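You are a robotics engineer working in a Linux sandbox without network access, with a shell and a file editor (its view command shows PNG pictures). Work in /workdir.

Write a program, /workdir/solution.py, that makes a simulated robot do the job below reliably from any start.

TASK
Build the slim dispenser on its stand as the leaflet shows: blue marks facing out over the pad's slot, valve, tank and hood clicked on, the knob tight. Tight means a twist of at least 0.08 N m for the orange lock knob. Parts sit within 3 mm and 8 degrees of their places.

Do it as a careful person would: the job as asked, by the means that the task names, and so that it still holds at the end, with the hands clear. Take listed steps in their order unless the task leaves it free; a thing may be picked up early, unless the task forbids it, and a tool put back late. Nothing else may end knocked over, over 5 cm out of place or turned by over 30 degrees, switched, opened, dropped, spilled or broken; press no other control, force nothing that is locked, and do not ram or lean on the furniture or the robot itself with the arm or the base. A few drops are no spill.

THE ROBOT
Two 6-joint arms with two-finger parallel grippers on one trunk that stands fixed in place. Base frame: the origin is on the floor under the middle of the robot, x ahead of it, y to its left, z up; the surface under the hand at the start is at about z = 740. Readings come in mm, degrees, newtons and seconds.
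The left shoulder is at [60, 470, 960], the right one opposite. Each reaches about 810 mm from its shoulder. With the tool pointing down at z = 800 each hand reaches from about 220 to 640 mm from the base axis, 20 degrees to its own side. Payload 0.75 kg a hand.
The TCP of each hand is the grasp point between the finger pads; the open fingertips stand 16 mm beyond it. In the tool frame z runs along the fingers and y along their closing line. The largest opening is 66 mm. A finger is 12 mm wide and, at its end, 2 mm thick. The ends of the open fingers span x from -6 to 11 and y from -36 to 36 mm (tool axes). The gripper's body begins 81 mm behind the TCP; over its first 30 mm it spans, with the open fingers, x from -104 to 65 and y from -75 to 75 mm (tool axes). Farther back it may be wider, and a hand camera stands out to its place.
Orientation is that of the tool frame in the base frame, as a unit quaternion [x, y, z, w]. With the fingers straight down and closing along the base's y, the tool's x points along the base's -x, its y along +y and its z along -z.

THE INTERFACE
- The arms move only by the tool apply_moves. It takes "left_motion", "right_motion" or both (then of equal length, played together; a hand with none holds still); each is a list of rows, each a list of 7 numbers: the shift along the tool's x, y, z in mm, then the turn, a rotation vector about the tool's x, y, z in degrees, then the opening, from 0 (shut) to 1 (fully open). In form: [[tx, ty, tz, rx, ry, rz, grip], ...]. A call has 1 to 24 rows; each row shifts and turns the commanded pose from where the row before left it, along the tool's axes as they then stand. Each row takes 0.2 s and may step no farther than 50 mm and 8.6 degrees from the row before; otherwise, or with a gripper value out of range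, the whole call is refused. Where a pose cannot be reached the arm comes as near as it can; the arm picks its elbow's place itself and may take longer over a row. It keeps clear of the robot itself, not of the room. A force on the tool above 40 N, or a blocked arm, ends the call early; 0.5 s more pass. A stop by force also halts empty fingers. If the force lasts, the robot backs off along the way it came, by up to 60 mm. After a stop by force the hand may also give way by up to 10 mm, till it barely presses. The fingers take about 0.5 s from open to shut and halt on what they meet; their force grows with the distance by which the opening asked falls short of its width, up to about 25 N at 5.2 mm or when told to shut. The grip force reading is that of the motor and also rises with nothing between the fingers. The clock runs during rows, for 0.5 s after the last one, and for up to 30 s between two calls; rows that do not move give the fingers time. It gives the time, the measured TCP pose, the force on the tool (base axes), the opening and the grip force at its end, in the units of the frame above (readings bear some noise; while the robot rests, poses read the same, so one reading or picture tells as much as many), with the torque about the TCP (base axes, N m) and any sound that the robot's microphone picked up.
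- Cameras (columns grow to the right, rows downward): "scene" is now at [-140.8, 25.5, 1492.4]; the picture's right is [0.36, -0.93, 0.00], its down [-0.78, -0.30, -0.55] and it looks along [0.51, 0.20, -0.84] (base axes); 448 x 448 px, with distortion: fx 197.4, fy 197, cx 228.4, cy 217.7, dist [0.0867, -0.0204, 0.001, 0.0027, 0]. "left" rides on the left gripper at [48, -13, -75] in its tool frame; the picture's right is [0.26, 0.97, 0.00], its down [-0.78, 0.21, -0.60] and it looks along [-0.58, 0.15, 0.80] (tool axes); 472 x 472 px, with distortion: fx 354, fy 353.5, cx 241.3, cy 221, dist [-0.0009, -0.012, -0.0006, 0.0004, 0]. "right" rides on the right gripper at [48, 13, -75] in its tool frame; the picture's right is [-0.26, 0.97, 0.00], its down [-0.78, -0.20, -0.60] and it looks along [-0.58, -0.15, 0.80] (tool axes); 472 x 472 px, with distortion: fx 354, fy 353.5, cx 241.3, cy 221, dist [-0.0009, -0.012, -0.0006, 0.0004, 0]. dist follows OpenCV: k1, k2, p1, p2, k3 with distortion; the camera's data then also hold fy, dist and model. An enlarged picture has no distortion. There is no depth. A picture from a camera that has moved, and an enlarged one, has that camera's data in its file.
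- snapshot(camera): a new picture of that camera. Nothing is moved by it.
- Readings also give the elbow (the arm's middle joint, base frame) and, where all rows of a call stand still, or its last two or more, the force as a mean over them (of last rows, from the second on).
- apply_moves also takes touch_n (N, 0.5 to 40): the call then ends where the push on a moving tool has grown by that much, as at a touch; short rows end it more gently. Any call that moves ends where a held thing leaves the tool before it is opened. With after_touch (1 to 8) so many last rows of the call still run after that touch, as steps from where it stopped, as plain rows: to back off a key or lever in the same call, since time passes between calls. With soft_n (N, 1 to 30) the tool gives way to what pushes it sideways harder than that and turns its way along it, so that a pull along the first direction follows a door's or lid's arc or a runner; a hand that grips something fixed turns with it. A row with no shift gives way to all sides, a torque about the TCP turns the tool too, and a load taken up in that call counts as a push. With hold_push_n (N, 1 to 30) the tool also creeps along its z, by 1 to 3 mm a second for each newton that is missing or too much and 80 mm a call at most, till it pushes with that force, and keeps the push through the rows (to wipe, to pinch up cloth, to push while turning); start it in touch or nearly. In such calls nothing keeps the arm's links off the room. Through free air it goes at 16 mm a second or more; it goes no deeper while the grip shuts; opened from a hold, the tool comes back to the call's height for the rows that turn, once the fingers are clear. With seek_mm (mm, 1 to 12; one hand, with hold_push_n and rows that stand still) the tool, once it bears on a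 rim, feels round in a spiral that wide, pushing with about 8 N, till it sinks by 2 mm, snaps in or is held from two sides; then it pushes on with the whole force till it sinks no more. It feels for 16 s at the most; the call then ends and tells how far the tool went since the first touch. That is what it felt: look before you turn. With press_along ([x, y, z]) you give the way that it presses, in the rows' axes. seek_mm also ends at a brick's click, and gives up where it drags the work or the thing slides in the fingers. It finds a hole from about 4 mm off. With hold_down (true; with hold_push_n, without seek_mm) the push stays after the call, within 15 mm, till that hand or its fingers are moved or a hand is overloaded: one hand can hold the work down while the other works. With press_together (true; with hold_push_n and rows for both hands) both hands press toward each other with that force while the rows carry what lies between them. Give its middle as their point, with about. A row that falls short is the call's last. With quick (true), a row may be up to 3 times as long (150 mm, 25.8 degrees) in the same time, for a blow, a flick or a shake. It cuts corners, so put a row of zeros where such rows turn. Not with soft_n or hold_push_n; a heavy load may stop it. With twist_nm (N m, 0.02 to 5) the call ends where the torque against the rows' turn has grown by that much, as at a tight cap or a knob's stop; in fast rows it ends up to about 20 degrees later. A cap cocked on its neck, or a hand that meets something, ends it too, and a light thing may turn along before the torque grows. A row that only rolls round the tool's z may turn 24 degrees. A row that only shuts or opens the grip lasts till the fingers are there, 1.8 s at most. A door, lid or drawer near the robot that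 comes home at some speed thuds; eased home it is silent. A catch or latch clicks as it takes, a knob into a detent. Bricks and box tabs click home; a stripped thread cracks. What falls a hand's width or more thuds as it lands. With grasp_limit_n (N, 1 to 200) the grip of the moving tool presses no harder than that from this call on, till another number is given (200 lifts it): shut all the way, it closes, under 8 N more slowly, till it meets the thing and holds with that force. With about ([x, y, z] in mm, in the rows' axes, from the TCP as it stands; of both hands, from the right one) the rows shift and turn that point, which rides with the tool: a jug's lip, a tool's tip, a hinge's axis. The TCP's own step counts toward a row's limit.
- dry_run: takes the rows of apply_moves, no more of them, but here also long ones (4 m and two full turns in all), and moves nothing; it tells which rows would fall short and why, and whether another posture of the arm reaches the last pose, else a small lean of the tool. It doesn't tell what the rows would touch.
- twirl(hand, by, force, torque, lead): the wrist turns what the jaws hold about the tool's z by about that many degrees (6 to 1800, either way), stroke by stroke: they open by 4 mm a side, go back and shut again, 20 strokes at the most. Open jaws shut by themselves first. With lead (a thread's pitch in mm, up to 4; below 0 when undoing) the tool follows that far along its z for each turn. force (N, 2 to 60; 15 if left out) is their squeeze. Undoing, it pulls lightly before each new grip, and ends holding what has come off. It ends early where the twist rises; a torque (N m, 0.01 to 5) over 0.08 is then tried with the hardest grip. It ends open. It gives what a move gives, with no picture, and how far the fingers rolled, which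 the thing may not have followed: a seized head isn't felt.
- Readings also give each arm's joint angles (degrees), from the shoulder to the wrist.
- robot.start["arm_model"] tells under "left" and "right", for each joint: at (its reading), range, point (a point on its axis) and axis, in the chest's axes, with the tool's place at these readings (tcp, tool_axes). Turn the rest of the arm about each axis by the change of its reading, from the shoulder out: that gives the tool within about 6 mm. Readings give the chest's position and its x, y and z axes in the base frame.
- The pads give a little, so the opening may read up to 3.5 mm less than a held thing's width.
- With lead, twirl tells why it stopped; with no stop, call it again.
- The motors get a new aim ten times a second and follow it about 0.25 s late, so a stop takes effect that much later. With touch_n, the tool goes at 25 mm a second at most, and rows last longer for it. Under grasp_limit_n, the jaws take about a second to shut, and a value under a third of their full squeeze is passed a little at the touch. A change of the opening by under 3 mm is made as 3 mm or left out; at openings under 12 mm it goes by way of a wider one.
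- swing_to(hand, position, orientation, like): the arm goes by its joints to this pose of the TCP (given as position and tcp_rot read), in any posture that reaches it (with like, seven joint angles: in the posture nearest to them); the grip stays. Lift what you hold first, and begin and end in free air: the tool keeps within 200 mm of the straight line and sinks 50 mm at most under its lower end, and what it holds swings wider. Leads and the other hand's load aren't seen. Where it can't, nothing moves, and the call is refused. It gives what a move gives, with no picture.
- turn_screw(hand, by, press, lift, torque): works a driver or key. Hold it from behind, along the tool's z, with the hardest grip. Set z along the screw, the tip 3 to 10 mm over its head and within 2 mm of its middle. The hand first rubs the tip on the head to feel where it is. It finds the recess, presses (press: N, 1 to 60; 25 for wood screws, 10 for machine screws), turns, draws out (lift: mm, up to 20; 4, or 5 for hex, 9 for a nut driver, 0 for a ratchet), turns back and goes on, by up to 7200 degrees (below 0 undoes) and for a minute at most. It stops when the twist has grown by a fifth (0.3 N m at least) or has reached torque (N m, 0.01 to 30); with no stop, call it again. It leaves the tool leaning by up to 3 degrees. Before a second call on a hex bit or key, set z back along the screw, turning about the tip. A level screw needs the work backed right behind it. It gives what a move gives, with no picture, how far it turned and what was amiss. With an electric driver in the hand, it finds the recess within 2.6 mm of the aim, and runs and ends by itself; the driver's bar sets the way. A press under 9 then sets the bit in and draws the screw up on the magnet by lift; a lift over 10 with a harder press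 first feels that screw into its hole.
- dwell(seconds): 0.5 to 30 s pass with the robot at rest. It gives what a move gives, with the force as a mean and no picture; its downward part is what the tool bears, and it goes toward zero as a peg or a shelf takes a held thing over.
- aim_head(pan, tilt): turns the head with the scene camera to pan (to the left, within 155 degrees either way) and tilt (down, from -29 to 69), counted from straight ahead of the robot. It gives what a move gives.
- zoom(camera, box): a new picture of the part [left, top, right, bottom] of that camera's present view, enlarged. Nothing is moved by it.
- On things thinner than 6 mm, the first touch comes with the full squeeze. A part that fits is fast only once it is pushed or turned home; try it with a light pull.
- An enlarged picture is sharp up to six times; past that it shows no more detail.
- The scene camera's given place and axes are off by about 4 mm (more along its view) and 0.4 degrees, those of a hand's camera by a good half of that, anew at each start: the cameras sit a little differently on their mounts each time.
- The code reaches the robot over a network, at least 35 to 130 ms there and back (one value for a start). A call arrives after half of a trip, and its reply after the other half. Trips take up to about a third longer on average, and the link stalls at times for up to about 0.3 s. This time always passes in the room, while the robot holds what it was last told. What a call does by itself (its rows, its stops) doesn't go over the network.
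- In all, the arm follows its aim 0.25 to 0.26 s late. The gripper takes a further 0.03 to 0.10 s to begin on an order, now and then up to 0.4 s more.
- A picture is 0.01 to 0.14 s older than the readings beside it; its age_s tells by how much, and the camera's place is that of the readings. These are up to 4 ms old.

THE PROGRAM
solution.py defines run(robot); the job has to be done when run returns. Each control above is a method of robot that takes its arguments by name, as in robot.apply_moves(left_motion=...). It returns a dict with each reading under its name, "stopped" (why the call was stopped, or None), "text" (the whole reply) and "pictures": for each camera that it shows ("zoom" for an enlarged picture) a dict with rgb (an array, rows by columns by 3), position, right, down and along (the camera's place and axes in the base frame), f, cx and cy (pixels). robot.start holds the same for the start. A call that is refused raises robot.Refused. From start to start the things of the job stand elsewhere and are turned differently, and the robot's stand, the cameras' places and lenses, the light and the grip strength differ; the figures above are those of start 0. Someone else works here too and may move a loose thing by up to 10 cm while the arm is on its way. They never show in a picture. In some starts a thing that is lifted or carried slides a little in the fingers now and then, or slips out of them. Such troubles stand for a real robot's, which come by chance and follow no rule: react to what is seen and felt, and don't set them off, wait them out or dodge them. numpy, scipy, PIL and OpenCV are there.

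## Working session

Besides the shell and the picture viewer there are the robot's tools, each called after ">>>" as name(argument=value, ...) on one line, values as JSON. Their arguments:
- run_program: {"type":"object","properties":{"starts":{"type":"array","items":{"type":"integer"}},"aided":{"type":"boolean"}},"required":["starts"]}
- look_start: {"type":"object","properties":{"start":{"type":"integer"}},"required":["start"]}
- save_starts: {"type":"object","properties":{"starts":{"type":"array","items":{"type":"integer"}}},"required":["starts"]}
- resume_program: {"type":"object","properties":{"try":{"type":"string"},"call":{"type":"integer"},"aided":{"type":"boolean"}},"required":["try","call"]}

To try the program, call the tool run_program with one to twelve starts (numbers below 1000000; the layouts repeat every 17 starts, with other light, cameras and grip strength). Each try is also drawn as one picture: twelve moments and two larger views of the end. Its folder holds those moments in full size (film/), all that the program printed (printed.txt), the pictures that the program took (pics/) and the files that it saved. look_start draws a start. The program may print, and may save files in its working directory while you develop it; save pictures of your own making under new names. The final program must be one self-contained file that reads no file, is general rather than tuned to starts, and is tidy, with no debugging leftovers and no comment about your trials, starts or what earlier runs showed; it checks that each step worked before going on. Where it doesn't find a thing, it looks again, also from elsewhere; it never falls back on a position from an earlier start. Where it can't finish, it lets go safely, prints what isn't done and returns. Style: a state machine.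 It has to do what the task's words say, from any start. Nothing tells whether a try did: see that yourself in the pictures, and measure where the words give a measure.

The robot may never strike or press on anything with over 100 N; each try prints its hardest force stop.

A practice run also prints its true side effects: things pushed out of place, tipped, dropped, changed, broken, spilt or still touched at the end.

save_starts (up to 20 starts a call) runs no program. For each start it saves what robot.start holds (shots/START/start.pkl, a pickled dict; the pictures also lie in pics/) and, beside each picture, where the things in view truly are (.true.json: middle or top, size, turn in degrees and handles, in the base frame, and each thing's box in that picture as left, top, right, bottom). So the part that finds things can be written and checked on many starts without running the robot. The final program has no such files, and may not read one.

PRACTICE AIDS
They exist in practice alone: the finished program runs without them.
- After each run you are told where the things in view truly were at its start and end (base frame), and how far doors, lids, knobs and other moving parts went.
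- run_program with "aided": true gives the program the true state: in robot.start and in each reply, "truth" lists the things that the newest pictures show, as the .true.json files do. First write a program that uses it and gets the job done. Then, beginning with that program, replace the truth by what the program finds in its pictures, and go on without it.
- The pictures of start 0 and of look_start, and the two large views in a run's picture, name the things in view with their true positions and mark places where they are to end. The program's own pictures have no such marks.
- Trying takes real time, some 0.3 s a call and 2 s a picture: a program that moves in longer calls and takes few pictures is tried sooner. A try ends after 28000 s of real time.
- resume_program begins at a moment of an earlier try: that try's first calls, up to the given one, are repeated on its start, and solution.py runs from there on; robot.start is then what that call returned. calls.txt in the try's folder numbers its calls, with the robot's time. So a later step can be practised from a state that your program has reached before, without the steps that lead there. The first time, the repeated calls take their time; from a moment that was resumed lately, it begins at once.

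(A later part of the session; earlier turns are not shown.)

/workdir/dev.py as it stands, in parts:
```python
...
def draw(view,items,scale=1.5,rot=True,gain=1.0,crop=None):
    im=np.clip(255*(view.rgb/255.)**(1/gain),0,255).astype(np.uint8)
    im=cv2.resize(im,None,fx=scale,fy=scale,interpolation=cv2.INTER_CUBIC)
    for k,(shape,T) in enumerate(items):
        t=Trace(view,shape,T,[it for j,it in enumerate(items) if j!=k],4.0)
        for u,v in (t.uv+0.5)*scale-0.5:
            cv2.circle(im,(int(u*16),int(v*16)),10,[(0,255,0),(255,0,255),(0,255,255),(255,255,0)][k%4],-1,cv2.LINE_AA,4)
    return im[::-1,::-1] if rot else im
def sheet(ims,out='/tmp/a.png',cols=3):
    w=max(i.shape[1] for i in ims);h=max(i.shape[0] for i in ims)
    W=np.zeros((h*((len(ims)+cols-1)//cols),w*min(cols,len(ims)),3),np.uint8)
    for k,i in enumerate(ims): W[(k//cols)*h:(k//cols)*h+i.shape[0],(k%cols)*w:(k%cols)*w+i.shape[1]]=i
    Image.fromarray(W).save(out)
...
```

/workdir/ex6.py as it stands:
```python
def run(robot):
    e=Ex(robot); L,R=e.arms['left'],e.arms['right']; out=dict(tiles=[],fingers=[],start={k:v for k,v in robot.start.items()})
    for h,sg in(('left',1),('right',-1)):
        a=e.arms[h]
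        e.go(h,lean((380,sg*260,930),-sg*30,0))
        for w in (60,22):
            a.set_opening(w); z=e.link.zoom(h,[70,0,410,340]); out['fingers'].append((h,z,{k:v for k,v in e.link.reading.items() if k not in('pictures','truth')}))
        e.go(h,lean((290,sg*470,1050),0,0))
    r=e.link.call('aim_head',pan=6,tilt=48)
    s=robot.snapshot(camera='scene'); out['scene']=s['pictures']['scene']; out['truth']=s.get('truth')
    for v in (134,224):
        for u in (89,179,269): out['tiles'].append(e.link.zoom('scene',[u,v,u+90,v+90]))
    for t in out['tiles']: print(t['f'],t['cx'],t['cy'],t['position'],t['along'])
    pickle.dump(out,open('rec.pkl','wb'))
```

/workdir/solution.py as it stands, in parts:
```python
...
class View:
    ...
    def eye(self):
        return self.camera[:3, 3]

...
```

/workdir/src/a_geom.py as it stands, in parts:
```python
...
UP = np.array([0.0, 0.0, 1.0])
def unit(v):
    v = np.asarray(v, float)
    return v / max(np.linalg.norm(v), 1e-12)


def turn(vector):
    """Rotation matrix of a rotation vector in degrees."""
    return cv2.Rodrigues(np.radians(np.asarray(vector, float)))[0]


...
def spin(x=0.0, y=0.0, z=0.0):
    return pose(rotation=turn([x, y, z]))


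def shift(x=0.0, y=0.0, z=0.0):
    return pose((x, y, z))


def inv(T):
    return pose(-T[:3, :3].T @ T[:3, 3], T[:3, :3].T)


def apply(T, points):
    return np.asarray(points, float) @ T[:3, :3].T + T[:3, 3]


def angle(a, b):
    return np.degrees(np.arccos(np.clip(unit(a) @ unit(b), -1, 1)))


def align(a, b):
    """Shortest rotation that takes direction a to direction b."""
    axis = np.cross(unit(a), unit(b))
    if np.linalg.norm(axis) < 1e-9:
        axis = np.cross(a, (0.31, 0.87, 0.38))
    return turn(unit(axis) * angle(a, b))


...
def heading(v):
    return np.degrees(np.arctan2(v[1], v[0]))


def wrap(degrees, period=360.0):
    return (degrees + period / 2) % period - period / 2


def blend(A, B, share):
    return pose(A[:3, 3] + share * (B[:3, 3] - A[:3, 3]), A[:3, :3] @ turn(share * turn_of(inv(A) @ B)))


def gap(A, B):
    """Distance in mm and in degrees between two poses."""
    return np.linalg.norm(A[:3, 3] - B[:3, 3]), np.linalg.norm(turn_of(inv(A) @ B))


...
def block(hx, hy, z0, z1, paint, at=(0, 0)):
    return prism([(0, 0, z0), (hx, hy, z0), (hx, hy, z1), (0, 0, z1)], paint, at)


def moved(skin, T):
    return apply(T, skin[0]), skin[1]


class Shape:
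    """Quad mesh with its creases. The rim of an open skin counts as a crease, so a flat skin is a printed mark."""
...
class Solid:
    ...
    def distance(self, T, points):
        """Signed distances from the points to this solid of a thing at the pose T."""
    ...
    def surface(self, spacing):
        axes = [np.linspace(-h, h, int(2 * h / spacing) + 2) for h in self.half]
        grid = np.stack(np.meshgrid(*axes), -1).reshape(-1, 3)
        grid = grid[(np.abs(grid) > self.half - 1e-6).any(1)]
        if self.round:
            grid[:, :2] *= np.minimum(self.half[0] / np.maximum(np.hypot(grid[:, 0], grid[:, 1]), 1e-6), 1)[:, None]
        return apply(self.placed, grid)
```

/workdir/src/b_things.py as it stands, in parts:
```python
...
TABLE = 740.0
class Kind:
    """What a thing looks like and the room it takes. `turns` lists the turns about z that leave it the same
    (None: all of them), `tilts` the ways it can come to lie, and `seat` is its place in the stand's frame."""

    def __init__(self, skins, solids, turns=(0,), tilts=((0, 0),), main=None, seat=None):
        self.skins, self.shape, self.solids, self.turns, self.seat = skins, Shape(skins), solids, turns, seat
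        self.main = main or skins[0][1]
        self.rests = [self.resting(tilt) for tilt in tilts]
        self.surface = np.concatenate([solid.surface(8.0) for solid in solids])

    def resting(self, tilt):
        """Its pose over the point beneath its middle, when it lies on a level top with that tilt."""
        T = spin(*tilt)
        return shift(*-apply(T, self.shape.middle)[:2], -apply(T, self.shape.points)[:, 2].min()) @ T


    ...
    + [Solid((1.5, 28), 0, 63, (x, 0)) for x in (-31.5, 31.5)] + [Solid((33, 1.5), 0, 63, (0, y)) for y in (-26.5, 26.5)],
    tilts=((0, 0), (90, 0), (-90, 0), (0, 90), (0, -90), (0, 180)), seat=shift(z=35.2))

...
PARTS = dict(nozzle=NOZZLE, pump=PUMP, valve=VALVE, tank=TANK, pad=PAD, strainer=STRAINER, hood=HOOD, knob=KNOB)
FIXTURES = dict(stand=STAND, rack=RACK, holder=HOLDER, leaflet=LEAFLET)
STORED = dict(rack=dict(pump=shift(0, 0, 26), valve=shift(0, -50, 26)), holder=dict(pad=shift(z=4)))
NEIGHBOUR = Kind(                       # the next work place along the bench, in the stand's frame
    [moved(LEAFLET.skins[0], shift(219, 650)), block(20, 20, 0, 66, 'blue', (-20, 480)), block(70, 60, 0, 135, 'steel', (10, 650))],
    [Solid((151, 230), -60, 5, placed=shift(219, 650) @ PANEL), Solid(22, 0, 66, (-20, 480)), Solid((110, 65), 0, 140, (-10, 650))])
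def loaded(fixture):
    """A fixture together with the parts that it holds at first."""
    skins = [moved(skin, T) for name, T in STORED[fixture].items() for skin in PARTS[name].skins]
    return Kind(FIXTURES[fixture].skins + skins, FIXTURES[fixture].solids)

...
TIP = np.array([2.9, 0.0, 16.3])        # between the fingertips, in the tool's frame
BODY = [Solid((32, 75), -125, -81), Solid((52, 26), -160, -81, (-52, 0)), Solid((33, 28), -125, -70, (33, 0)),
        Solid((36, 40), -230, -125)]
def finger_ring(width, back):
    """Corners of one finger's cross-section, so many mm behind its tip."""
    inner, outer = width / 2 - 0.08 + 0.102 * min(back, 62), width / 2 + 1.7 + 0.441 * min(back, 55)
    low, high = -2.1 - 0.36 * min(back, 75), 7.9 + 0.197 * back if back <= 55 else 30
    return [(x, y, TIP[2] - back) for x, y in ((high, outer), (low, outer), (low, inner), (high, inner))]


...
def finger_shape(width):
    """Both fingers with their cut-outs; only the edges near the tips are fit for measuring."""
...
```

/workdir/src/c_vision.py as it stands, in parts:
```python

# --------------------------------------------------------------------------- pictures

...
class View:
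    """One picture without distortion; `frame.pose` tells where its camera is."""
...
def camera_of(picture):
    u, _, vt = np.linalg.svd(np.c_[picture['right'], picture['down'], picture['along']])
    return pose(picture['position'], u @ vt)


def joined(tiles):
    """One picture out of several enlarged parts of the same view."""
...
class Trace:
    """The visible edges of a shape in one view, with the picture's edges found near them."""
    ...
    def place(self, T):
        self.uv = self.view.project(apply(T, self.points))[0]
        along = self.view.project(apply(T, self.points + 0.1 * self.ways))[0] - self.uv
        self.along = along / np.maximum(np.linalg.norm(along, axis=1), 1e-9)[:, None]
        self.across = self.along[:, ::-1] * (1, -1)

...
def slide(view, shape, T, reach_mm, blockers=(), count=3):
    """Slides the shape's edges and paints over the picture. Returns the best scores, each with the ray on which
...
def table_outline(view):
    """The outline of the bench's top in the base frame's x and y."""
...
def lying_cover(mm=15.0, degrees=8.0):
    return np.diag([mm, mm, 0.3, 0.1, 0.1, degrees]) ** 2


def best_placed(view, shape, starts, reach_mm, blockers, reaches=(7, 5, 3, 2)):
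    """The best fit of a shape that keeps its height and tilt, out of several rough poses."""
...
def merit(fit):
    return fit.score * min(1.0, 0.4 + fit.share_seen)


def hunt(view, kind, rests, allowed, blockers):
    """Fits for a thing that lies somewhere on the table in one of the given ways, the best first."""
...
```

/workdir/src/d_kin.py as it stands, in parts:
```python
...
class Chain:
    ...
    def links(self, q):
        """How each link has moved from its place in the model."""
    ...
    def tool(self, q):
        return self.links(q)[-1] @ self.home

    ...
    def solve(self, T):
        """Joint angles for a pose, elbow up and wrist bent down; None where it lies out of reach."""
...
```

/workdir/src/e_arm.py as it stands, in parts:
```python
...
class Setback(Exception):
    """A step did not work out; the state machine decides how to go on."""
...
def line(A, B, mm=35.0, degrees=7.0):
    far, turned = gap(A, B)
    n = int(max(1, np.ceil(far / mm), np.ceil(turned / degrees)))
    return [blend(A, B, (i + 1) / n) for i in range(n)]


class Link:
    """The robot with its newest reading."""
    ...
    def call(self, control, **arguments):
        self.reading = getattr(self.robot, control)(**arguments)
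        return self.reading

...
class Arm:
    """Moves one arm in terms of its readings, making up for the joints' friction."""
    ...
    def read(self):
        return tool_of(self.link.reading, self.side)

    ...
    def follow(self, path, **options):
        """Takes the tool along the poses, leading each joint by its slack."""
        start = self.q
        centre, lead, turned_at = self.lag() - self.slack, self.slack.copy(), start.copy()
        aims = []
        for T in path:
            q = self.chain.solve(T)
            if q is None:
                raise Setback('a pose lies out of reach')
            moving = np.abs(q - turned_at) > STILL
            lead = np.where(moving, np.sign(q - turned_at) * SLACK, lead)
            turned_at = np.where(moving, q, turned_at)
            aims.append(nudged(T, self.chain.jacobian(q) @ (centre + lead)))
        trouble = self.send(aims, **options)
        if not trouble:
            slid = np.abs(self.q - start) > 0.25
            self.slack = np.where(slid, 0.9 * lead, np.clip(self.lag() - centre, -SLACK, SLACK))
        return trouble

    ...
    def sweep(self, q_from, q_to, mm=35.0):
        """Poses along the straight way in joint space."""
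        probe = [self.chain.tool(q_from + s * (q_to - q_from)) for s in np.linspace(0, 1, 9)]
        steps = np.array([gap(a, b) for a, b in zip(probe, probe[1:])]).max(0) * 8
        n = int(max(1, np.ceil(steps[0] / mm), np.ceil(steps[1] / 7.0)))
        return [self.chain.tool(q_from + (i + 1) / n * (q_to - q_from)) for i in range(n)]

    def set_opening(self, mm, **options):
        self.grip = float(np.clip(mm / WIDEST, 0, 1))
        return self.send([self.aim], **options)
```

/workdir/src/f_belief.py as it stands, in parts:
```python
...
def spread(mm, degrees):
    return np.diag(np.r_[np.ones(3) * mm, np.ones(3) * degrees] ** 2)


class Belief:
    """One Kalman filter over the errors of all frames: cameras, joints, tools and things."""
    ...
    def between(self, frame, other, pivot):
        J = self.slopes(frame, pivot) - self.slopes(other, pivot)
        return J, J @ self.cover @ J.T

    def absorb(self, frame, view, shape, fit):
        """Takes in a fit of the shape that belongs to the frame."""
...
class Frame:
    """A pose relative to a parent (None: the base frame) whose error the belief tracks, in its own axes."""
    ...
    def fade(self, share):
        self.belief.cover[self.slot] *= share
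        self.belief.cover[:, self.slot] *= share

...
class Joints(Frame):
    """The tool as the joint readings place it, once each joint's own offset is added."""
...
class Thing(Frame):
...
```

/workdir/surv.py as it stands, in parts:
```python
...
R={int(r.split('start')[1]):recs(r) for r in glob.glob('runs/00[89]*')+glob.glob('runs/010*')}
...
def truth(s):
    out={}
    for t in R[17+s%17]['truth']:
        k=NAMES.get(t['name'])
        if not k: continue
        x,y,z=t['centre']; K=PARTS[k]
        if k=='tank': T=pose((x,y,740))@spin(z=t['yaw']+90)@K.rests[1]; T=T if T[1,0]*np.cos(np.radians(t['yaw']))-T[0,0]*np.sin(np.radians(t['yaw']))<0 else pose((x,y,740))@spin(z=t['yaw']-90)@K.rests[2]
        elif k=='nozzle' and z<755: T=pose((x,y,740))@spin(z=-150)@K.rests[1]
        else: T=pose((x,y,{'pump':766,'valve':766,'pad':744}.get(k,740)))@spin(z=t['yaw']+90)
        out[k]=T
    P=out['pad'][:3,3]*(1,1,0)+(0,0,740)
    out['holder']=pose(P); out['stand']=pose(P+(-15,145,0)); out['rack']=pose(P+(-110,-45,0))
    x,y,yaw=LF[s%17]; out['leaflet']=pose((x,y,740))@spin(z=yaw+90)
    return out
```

View /tmp/a.png

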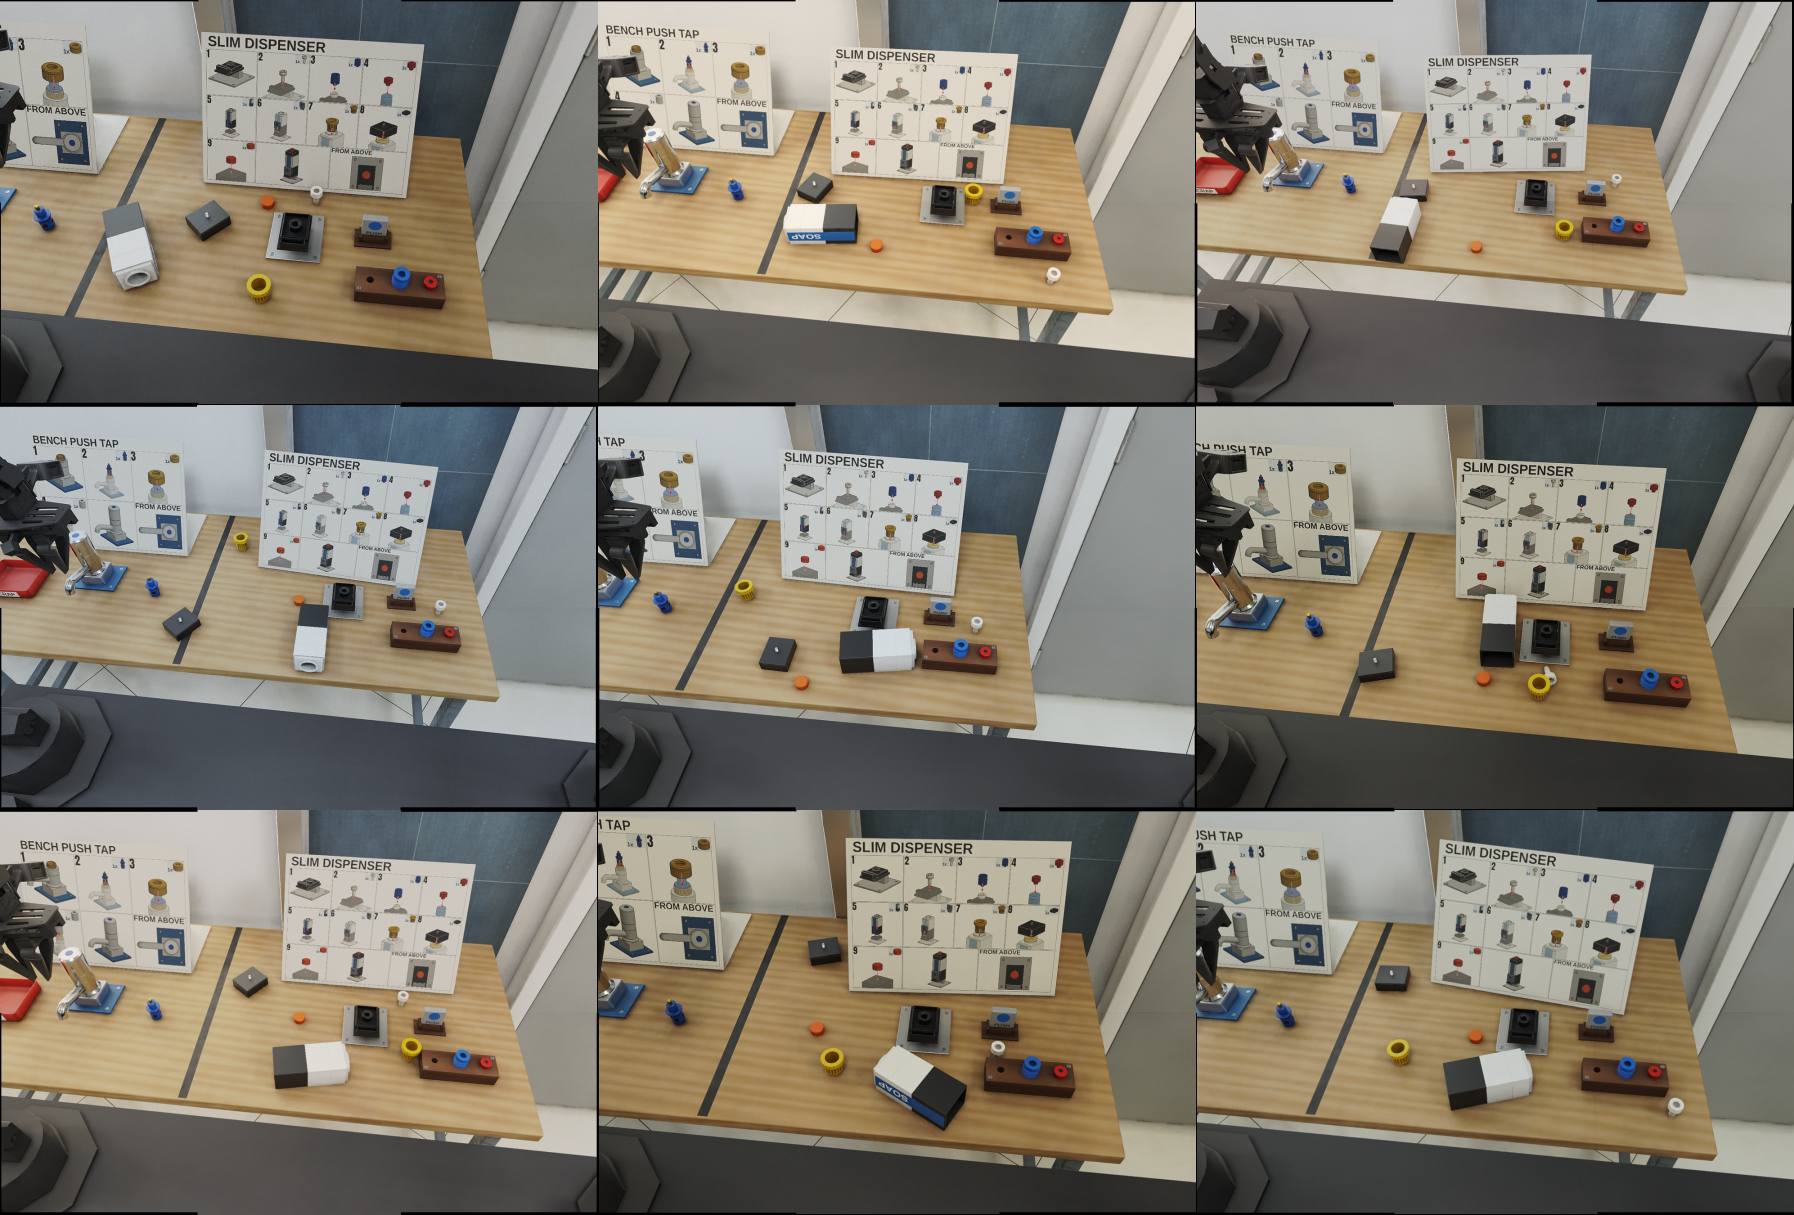

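```bash
cd /workdir && sed -i '/^from scipy.spatial import ConvexHull/d' src/a_geom.py && cat >> src/b_things.py <<'E'


@lru_cache(16)
def gripper_points(width):
    """Points all over the gripper, with the room that each of them needs."""
    rings = np.array([finger_ring(width, back) for back in (0, 4, 9, 15, 22, 30, 38, 46, 55, 64, 76)])
    finger = np.r_[rings, (rings + np.roll(rings, 1, axis=1)) / 2].reshape(-1, 3)
    points = np.concatenate([finger, finger * (1, -1, 1)] + [solid.surface(18.0) for solid in BODY])
    return points, np.minimum(0.5 + 0.1 * (TIP[2] - points[:, 2]), 9.0)


def leaning(tip, azimuth, lean):
    """Tool pose with the fingertips at a point; it leans from straight down toward the azimuth, camera underneath."""
    return pose(tip, turn([0, 0, azimuth]) @ turn([0, -lean, 0]) @ np.diag([-1.0, 1.0, -1.0])) @ pose(-TIP)


def backed(T, mm):
    return T @ shift(z=-mm)


def raised(T, mm):
    return shift(z=mm) @ T
E
cat > src/g_hand.py <<'E'


# --------------------------------------------------------------------------- a hand with its camera

FLEX = spread(1.8, 0.6)                 # what the joints' offsets leave unexplained
BODY_SHAPE = Shape([moved(block(*solid.half[:2], -solid.half[2], solid.half[2], 'dark'), solid.placed) for solid in BODY])
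LIMB_SHAPE = Shape([block(35, 35, -20, 325, 'dark')])


class Hand:
    """One arm in terms of where its tool truly is."""

    def __init__(self, link, belief, side):
        self.link, self.side, self.arm = link, side, Arm(link, side)
        self.chain = self.arm.chain
        self.joints = Joints(belief, self.arm)
        self.tool = Frame(belief, np.eye(4), self.joints, FLEX)
        picture = link.robot.start['pictures'][side]
        self.camera = Frame(belief, inv(self.arm.read) @ camera_of(picture), self.tool, spread(2.4, 0.25))
        self.lens = Lens(link, side, picture, self.camera)
        self.low, self.high = (self.chain.limits + (5, -5)).T
        self.low[[2, 4]] = 20, 14
        self.held, self.drifted_at = None, self.arm.read
        self.home = self.chain.solve(leaning(self.chain.shoulder + (230, 0, 75), 0, 0))

    @property
    def pose(self):
        return self.tool.pose

    @property
    def q(self):
        return self.arm.q + self.joints.offsets

    @property
    def width(self):
        return round(self.arm.width, 1)

    def posture(self, T):
        """True joint angles for a true pose, or None where the arm cannot take it."""
        q = self.chain.solve(T @ inv(self.tool.local))
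        if q is None or not ((self.low < q - self.joints.offsets) & (q - self.joints.offsets < self.high)).all():
            return None
        return q

    def strain(self, T):
        """How awkward a pose is for the arm, from 0 to infinity."""
        q = self.posture(T)
        if q is None:
            return np.inf
        near = np.maximum(self.low + (10, 15, 25, 70, 25, 25) - q, q - self.high + (10, 10, 25, 70, 12, 25))
        return float((np.maximum(near / (10, 10, 15, 40, 15, 20), 0) ** 2).sum())

    def at(self, q):
        return self.chain.tool(q) @ self.tool.local

    def skeleton(self, q):
        """Shoulder, elbow and wrist."""
        moves = self.chain.links(q)
        return np.array([apply(moves[i], self.chain.points[i]) for i in (1, 2, 4)])

    def spheres(self, q):
        """Centres and radii of balls that enclose the arm and its gripper."""
        shoulder, elbow, wrist = self.skeleton(q)
        gripper = apply(self.at(q), [(0, 40, -100), (0, -40, -100), (-65, 0, -120), (35, 0, -100), (0, 0, -45), (0, 0, -5)])
        centres = np.r_[np.linspace(shoulder, elbow, 6), np.linspace(elbow, wrist, 7)[1:], gripper]
        return centres, np.r_[np.full(12, 45.0), 52, 52, 58, 48, 55, 38]

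    def blockers(self, own_view):
        fingers = [(finger_shape(self.width), self.pose)]
        if own_view:
            return fingers
        joints = self.skeleton(self.q)
        limbs = [(LIMB_SHAPE, pose(a, align(UP, b - a))) for a, b in zip(joints, joints[1:])]
        return fingers + [(BODY_SHAPE, self.pose)] + limbs

    def drift(self):
        """Lets go of what was known about the flex, by as much as the arm has moved."""
        mm, degrees = gap(self.drifted_at, self.arm.read)
        if mm + degrees > 0.3:
            kept = np.exp(-(mm / 200 + degrees / 40) ** 2 / 2 - 0.002 - mm / 3000)
            self.tool.fade(kept)
            self.tool.belief.cover[self.tool.slot, self.tool.slot] += (1 - kept ** 2) * FLEX
            self.tool.local, self.drifted_at = blend(np.eye(4), self.tool.local, kept), self.arm.read

    def as_read(self, T):
        q = self.chain.solve(T @ inv(self.tool.local))
        if q is None:
            raise Setback('a pose lies out of reach')
        return self.chain.tool(q - self.joints.offsets)

    def checked(self, trouble):
        if self.held and self.arm.width < self.held.width - 5:
            raise Setback('the %s slipped out' % self.held.part.name)
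        if trouble:
            raise Setback('the %s arm was stopped: %s' % (self.side, trouble))

    def glide(self, T, mm=12.0):
        """A straight move."""
        self.checked(self.arm.follow([self.as_read(P) for P in line(self.pose, T, mm, mm / 3)]))

    def settle(self, T, within=0.6):
        self.checked(self.arm.settle(self.as_read(T), within))

    def swing(self, route):
        """A move through the postures of a route."""
        postures = [self.arm.q] + [q - self.joints.offsets for q in route]
        path = [T for a, b in zip(postures, postures[1:]) for T in self.arm.sweep(a, b, 22.0 if self.held else 35.0)]
        self.checked(self.arm.follow(path))


class Lens:
    """Takes enlarged pictures of given places."""

    def __init__(self, link, name, picture, frame):
        self.link, self.name, self.frame = link, name, frame
        self.f, self.centre, self.size = picture['f'], np.array([picture['cx'], picture['cy']]), len(picture['rgb'])

    def pixels(self, points):
        local = apply(inv(self.frame.pose), points)
        return self.centre + self.f * local[..., :2] / np.maximum(local[..., 2:], 1.0)

    def covers(self, point):
        return bool((np.abs(self.pixels(point) - self.size / 2) < self.size / 2).all())

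    def view(self, points=None, margin=0.0):
        """A picture of the points with so many mm round them; of everything where none are given."""
        low, high = np.zeros(2), np.full(2, self.size)
        if points is not None:
            uv = self.pixels(points)
            extra = self.f * margin / np.linalg.norm(points - self.frame.pose[:3, 3], axis=1).min()
            low, high = np.clip(uv.min(0) - extra, 0, self.size), np.clip(uv.max(0) + extra, 0, self.size)
        half = max((high - low).max(), self.size / 6) / 2
        middle = np.clip((low + high) / 2, half, self.size - half)
        return View(self.link.zoom(self.name, [*(middle - half), *(middle + half)]), self.frame)
E
cat > src/h_world.py <<'E'


# --------------------------------------------------------------------------- the bench as the robot knows it

SEEN = 0.45                             # a fit with this score confirms a thing where it was expected
FOUND = 0.55                            # and with this one a thing that was searched for


class World:
    def __init__(self, robot):
        self.link, self.belief = Link(robot), Belief()
        self.hands = [Hand(self.link, self.belief, side) for side in ('left', 'right')]
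        kinds = dict(FIXTURES, **PARTS, neighbour=NEIGHBOUR)
        self.things = {name: Thing(self.belief, name, kind) for name, kind in kinds.items()}
        self.stand = self.things['stand']
        self.head = self.outline = None

    def other(self, hand):
        return self.hands[hand is self.hands[0]]

    def known(self, without=()):
        return [thing for thing in self.things.values() if thing.found and thing not in without]

    def blockers(self, lens_frame, without=()):
        return [(thing.shape, thing.pose) for thing in self.known(without)] + [
            blocker for hand in self.hands for blocker in hand.blockers(lens_frame is hand.camera)]

    # ----------------------------------------------------------------------- looking

    def match(self, view, frame, shape, blockers, doubt):
        """The best fit of a shape near to where its frame is believed to be."""
        T, middle = frame.pose, apply(frame.pose, shape.middle)
        cover = 2 * self.belief.between(frame, view.frame, middle)[1] + doubt
        reach, depth = 3 * np.sqrt(np.linalg.eigvalsh(cover[:3, :3])[-1]), np.linalg.norm(middle - view.eye)
        fits = [Fit(view, shape, T, cover, T, blockers, (12, 8, 6, 4, 2, 2))]
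        for _, ray in slide(view, shape, T, reach, blockers, 2):
            start = pose(view.eye + ray * depth - middle) @ T
            if np.linalg.norm(np.cross(ray, apply(fits[0].pose, shape.middle) - view.eye)) * view.f / depth > 3:
                fits.append(Fit(view, shape, start, cover, T, blockers, (9, 6, 4, 3, 2, 2)))
        return max(fits, key=lambda fit: fit.score * min(1.0, 0.7 + fit.share_seen))

    def observe(self, view, thing):
        """Measures a thing in a view. True where it shows, False where it is missing, None where one can't tell."""
        blockers = self.blockers(view.frame, [thing])
        trace = Trace(view, thing.shape, thing.pose, blockers)
        if trace.share_seen < 0.15 or len(trace.points) < 15:
            return None
        fit = self.match(view, thing, thing.shape, blockers, spread(0.5, 0.5))
        if fit.score < SEEN:
            return False if trace.share_seen > 0.5 else None
        self.belief.absorb(thing, view, thing.shape, fit)
        return True

    def look(self, lens, things, focus=None):
        """Takes a picture of the things, or of the points in focus, and measures each of them in it."""
        for hand in self.hands:
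            hand.drift()
        doubt = max(np.linalg.eigvalsh(self.belief.between(t, lens.frame, t.middle)[1][:3, :3])[-1] for t in things)
        view = lens.view(np.concatenate([t.corners for t in things]) if focus is None else focus, 4 + 2.5 * np.sqrt(doubt))
        return [self.observe(view, thing) for thing in things]

    def gauge(self, hand):
        """Finds how the hand's camera sits, from where the fingers show in it."""
        for width in (24, 60):
            hand.arm.set_opening(width)
            shape = finger_shape(hand.width)
            view = hand.lens.view(apply(hand.pose, shape.points[shape.points[:, 2] > -22]), 8)
            fit = self.match(view, hand.tool, shape, (), spread(0.5, 0.5))
            if fit.score > SEEN:
                self.belief.absorb(hand.tool, view, shape, fit)

    # ----------------------------------------------------------------------- finding things

    def panorama(self, pan=6):
        """A sharp picture of the whole bench from the head."""
        if self.head is None:
            self.link.call('aim_head', pan=pan, tilt=48)
            picture = self.link.call('snapshot', camera='scene')['pictures']['scene']
            frame = Frame(self.belief, camera_of(picture), None, np.diag([3, 3, 6, 0.35, 0.35, 0.35]) ** 2)
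            self.head = Lens(self.link, 'scene', picture, frame)
        side = self.head.size // 5 + 1
        corners = [np.array([u, v]) * side + self.head.size // 2 for v in (-1, 0) for u in (-1.5, -0.5, 0.5)]
        return View(joined([self.link.zoom('scene', [*c, *(c + side)]) for c in corners]), self.head.frame)

    def on_bench(self, place, margin=0.0):
        """Whether a place lies over this work place's part of the bench."""
        inside = cv2.pointPolygonTest(self.outline, (float(place[0]), float(place[1])), True) > margin
        if not self.stand.found:
            return inside and np.hypot(place[0], place[1]) < 900
        x, y, _ = apply(inv(self.stand.pose), place)
        return inside and x < 330 - margin and y < 440 - margin

    def vacant(self, place):
        return self.on_bench(place) and self.room(np.array([place]), np.zeros(1), floor=False)[0] > 0

    def adopt(self, view, thing, fit, shape=None):
        """Starts a thing anew from a fit that a search gave."""
        if fit is None or merit(fit) < FOUND:
            return False
        thing.put(fit.pose, lying_cover(20.0, 15.0))
        self.belief.absorb(thing, view, shape or thing.shape, fit)
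        return True

    def seek(self, view, thing, kind=None):
        """Searches a view for a thing on the table, in its usual rest first."""
        kind, blockers = kind or thing.kind, self.blockers(view.frame, [thing])
        fits = hunt(view, kind, kind.rests[:kind.usual], self.vacant, blockers)[:1]
        if not fits or merit(fits[0]) < 0.7:
            fits += hunt(view, kind, kind.rests[kind.usual:], self.vacant, blockers)[:1]
        return self.adopt(view, thing, max(fits, key=merit, default=None), kind.shape)

    def seek_fixtures(self, view):
        if not self.stand.found:
            self.outline = table_outline(view)
            if not self.seek(view, self.stand):
                return
            self.things['neighbour'].put(self.stand.pose, spread(0, 0), self.stand)
        leaflet = self.things['leaflet']
        if not leaflet.found:
            starts = [self.stand.pose @ shift(200) @ spin(z=yaw) for yaw in range(-15, 16, 5)]
            self.adopt(view, leaflet, best_placed(view, leaflet.shape, starts, 130, self.blockers(view.frame), (20, 12, 7, 4, 2)))
        for name, stored in STORED.items():
            fixture = self.things[name]
            if not fixture.found and self.seek(view, fixture, loaded(name)):
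                for part, T in stored.items():
                    self.things[part].put(fixture.pose @ T, spread(0.5, 1.0), fixture)

    def search(self, view, names):
        """Checks these parts in a view and searches it for those that are not where they were."""
        self.seek_fixtures(view)
        parts = sorted((self.things[name] for name in names), key=lambda part: -part.shape.radius)
        for part in parts:
            part.found = part.found and self.observe(view, part) is not False
        for part in parts:
            if self.stand.found and not part.found:
                self.seek(view, part)

    # ----------------------------------------------------------------------- keeping clear

    def room(self, points, needs, without=(), floor=True):
        """The least room that the points have to spare, and the thing that leaves them so little."""
        least, nearest = (points[:, 2] - TABLE - needs).min() if floor else np.inf, None
        for thing in self.known(without):
            T = thing.pose
            near = np.linalg.norm(points - thing.middle, axis=1) - needs < thing.shape.radius + min(least, 40) + 5
            for solid in thing.kind.solids if near.any() else ():
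                spare = (solid.distance(T, points[near]) - needs[near]).min()
                if spare < least:
                    least, nearest = spare, thing
        return min(least, 40.0), nearest

    def clearance(self, hand, q, width, without=(), load=None, other_at=None):
        """Room to spare round an arm in a posture, with a load given as its kind and its pose in the tool's frame."""
        T = hand.at(q)
        points, needs = gripper_points(width)
        centres, radii = hand.spheres(q)
        points, needs = np.r_[apply(T, points), centres[5:12]], np.r_[needs, radii[5:12]]
        if load:
            points, needs = np.r_[points, apply(T @ load[1], load[0].surface)], np.r_[needs, np.zeros(len(load[0].surface))]
        spare, nearest = self.room(points, needs, without)
        other = self.other(hand)
        far_centres, far_radii = other.spheres(other.q if other_at is None else other_at)
        apart = (np.linalg.norm(centres[:, None] - far_centres, axis=2) - radii[:, None] - far_radii).min() - 15
        base = points[:-7 if load is None else None] - hand.chain.shoulder
        own = np.hypot(np.hypot(base[:, 0], base[:, 1]), np.maximum(base[:, 2], 0)).min() - 125
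        return (spare, nearest) if spare < min(apart, own) else (min(apart, own), None)

    def route(self, hand, goal):
        """Postures that lead to the goal with room to spare, by the shortest of the ways tried."""
        start, held = hand.q, hand.held and hand.held.part
        without, load = [held], held and (held.kind, held.local)
        ends = [(hand.at(q)[:3, 3], self.clearance(hand, q, hand.width, without, load)[0]) for q in (start, goal)]

        def passable(a, b):
            shares = np.linspace(0, 1, 2 * len(hand.arm.sweep(a, b, 50.0)) + 1)[1:]
            for share in sorted(shares, key=lambda s: s * 7 % 1):
                q = a + share * (b - a)
                wanted = min([18.0] + [spare - 1.5 + 0.15 * np.linalg.norm(hand.at(q)[:3, 3] - at) for at, spare in ends])
                if self.clearance(hand, q, hand.width, without, load)[0] < wanted:
                    return False
            return True

        def over(q):
            T = hand.at(q)
            inward = unit((hand.chain.shoulder - T[:3, 3]) * (1, 1, 0))
            lifted = [hand.posture(pose(inward * back + UP * up) @ T) for up in (40, 90, 150, 230, 300) for back in (0, 0.4 * up, up)]
            return [q] + [p for p in lifted if p is not None]

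        def length(postures):
            return sum(np.abs((b - a) * (1, 1.5, 1, 0.2, 0.3, 0.1)).sum() for a, b in zip(postures, postures[1:]))

        ways = [[start, a, *via, b, goal] for a in over(start) for b in over(goal) for via in ([], [hand.home])]
        legs = {}
        for way in sorted(ways, key=length):
            pairs = [(a, b) for a, b in zip(way, way[1:]) if a is not b]
            for a, b in sorted(pairs, key=lambda pair: (legs.get((id(pair[0]), id(pair[1])), True), length(pair))):
                if (id(a), id(b)) not in legs:
                    legs[id(a), id(b)] = passable(a, b)
                if not legs[id(a), id(b)]:
                    break
            else:
                return [b for _, b in pairs]
        raise Setback('no clear way for the %s arm' % hand.side)

    def travel(self, hand, T):
        goal = hand.posture(T)
        if goal is None:
            raise Setback('a pose lies out of reach')
        hand.swing(self.route(hand, goal))

    def park(self, hand):
        if np.abs(hand.q - hand.home).max() > 8:
            hand.swing(self.route(hand, hand.home))
E
python - <<'E'
import re
s=open('/workdir/src/b_things.py').read()
s=s.replace("(None: all of them), `tilts` the ways it can come to lie, and `seat` is its place in the stand's frame.","(None: all of them), `tilts` the ways it can come to lie, the first `usual` ones being the likeliest, and\n    `seat` is its place in the stand's frame.")
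s=s.replace("tilts=((0, 0),), main=None, seat=None):","tilts=((0, 0),), usual=1, main=None, seat=None):")
s=s.replace("        self.main = main or skins[0][1]\n","        self.usual, self.main = usual, main or skins[0][1]\n")
s=s.replace("tilts=((0, 0), (90, 0), (-90, 0), (0, 90), (0, -90), (0, 180)), seat=shift(z=35.2))","tilts=((90, 0), (-90, 0), (0, 0), (0, 90), (0, -90), (0, 180)), usual=2, seat=shift(z=35.2))")
open('/workdir/src/b_things.py','w').write(s)
s=open('/workdir/surv.py').read()
s=s.replace("K.rests[1]; T=T if","K.rests[0]; T=T if").replace("-90)@K.rests[2]","-90)@K.rests[1]")
open('/workdir/surv.py','w').write(s)
E
cat > t4.py <<'E'
from surv import *
import time
class FR:
    def __init__(s,r):
        s.r=r; s.start=r['start']; s.k=0
    def aim_head(s,**k): return s.start
    def snapshot(s,**k): return dict(s.start,pictures=dict(scene=s.r['scene']))
    def zoom(s,**k): s.k+=1; return dict(pictures=dict(zoom=s.r['tiles'][(s.k-1)%6]))
for s in map(int,sys.argv[1:]):
    w=World(FR(R[s])); t=time.time()
    for h in w.hands: h.arm.solved=(w.link.reading,h.home); 
    w.link.call=lambda c,**k: getattr(w.link.robot,c)(**k)
    v=w.panorama(); w.search(v,list(PARTS)); tr=truth(s); out=[]
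    off=w.stand.pose[:3,3]-tr['stand'][:3,3]
    for k,T in tr.items():
        th=w.things[k]
        if not th.found: out.append(k+':LOST'); continue
        e=np.linalg.norm(th.middle-apply(T,th.shape.middle)-off); a=angle(th.pose[:3,2],T[:3,2]); y=0 if th.kind.turns is None else wrap(heading(th.pose[:3,0])-heading(T[:3,0]),360/len(th.kind.turns))
        if e>5 or a>6 or abs(y)>5: out.append(f'{k}:{e:.0f},{a:.0f},{y:.0f}')
    print(s,s%17,f'{time.time()-t:.1f}s',off,*out)
E
python t4.py $(seq 17 33)
```

```text
17 0 11.7s [4.01 2.54 0.05] tank:1,0,180
18 1 9.2s [-11.49  -0.25  -0.02]
19 2 11.0s [ 5.17 -1.58  0.02]
20 3 11.3s [ 4.56  5.98 -0.02] leaflet:93,0,-0
21 4 7.0s [ 0.15 -2.49  0.04]
22 5 7.6s [ 9.47  1.36 -0.  ] leaflet:LOST
23 6 7.6s [-1.68 -8.55 -0.03]
24 7 7.0s [-4.28  3.87 -0.03]
25 8 6.6s [-3.63  3.92 -0.04]
26 9 9.4s [-0.29 -1.85  0.02] leaflet:LOST
27 10 8.6s [ 5.68 -4.87  0.05] nozzle:LOST tank:1,0,180 leaflet:LOST
28 11 10.7s [7.39 3.21 0.04] leaflet:LOST
29 12 7.5s [ 7.86  4.62 -0.04]
30 13 6.3s [ 0.64  2.28 -0.01]
31 14 5.1s [ 3.93 -2.9  -0.04]
32 15 4.7s [-1.68  0.18  0.04]
33 16 4.8s [-3.66 -1.54  0.01]
```

```bash
cd /workdir && cat > t5.py <<'E'
exec(open('t4.py').read().split('for s in map')[0])
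ims=[]
for s in map(int,sys.argv[1:]):
    w=World(FR(R[s])); 
    for h in w.hands: h.arm.solved=(w.link.reading,h.home); 
    w.link.call=lambda c,**k: getattr(w.link.robot,c)(**k)
    v=w.panorama(); w.outline=table_outline(v); w.seek(v,w.stand); tr=truth(s); off=w.stand.pose[:3,3]-tr['stand'][:3,3]
    starts = [w.stand.pose @ shift(200) @ spin(z=yaw) for yaw in range(-15, 16, 5)]
    f=best_placed(v, LEAFLET.shape, starts, 130, w.blockers(v.frame), (20, 12, 7, 4, 2))
    g=Fit(v,LEAFLET.shape,pose(off)@tr['leaflet'],lying_cover(),reaches=(12,7,4,2))
    print(s,[round(x,2) for x in (f.score,f.edges,f.paint,f.share_seen,g.score,g.edges,g.paint)],(f.pose[:3,3]-off-tr['leaflet'][:3,3]).round(),(g.pose[:3,3]-off-tr['leaflet'][:3,3]).round())
    ims.append(draw(v,[(LEAFLET.shape,f.pose),(STAND.shape,w.stand.pose)],.6,rot=False))
sheet(ims,cols=2)
E
python t5.py 20 22 26 27
```

```text
20 [0.81, 0.81, 0.87, np.float64(1.0), 0.48, 0.49, 0.79] [-16.  91.   1.] [-5.  2.  0.]
22 [0.55, 0.55, 0.88, np.float64(1.0), 0.55, 0.55, 0.88] [ 2. -4. -0.] [ 2. -4. -0.]
26 [0.5, 0.5, 0.86, np.float64(1.0), 0.5, 0.5, 0.86] [ 1. -2. -0.] [ 1. -2. -0.]
27 [0.48, 0.48, 0.81, np.float64(1.0), 0.47, 0.47, 0.83] [-4. -0.  0.] [ 1. -1.  0.]
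```

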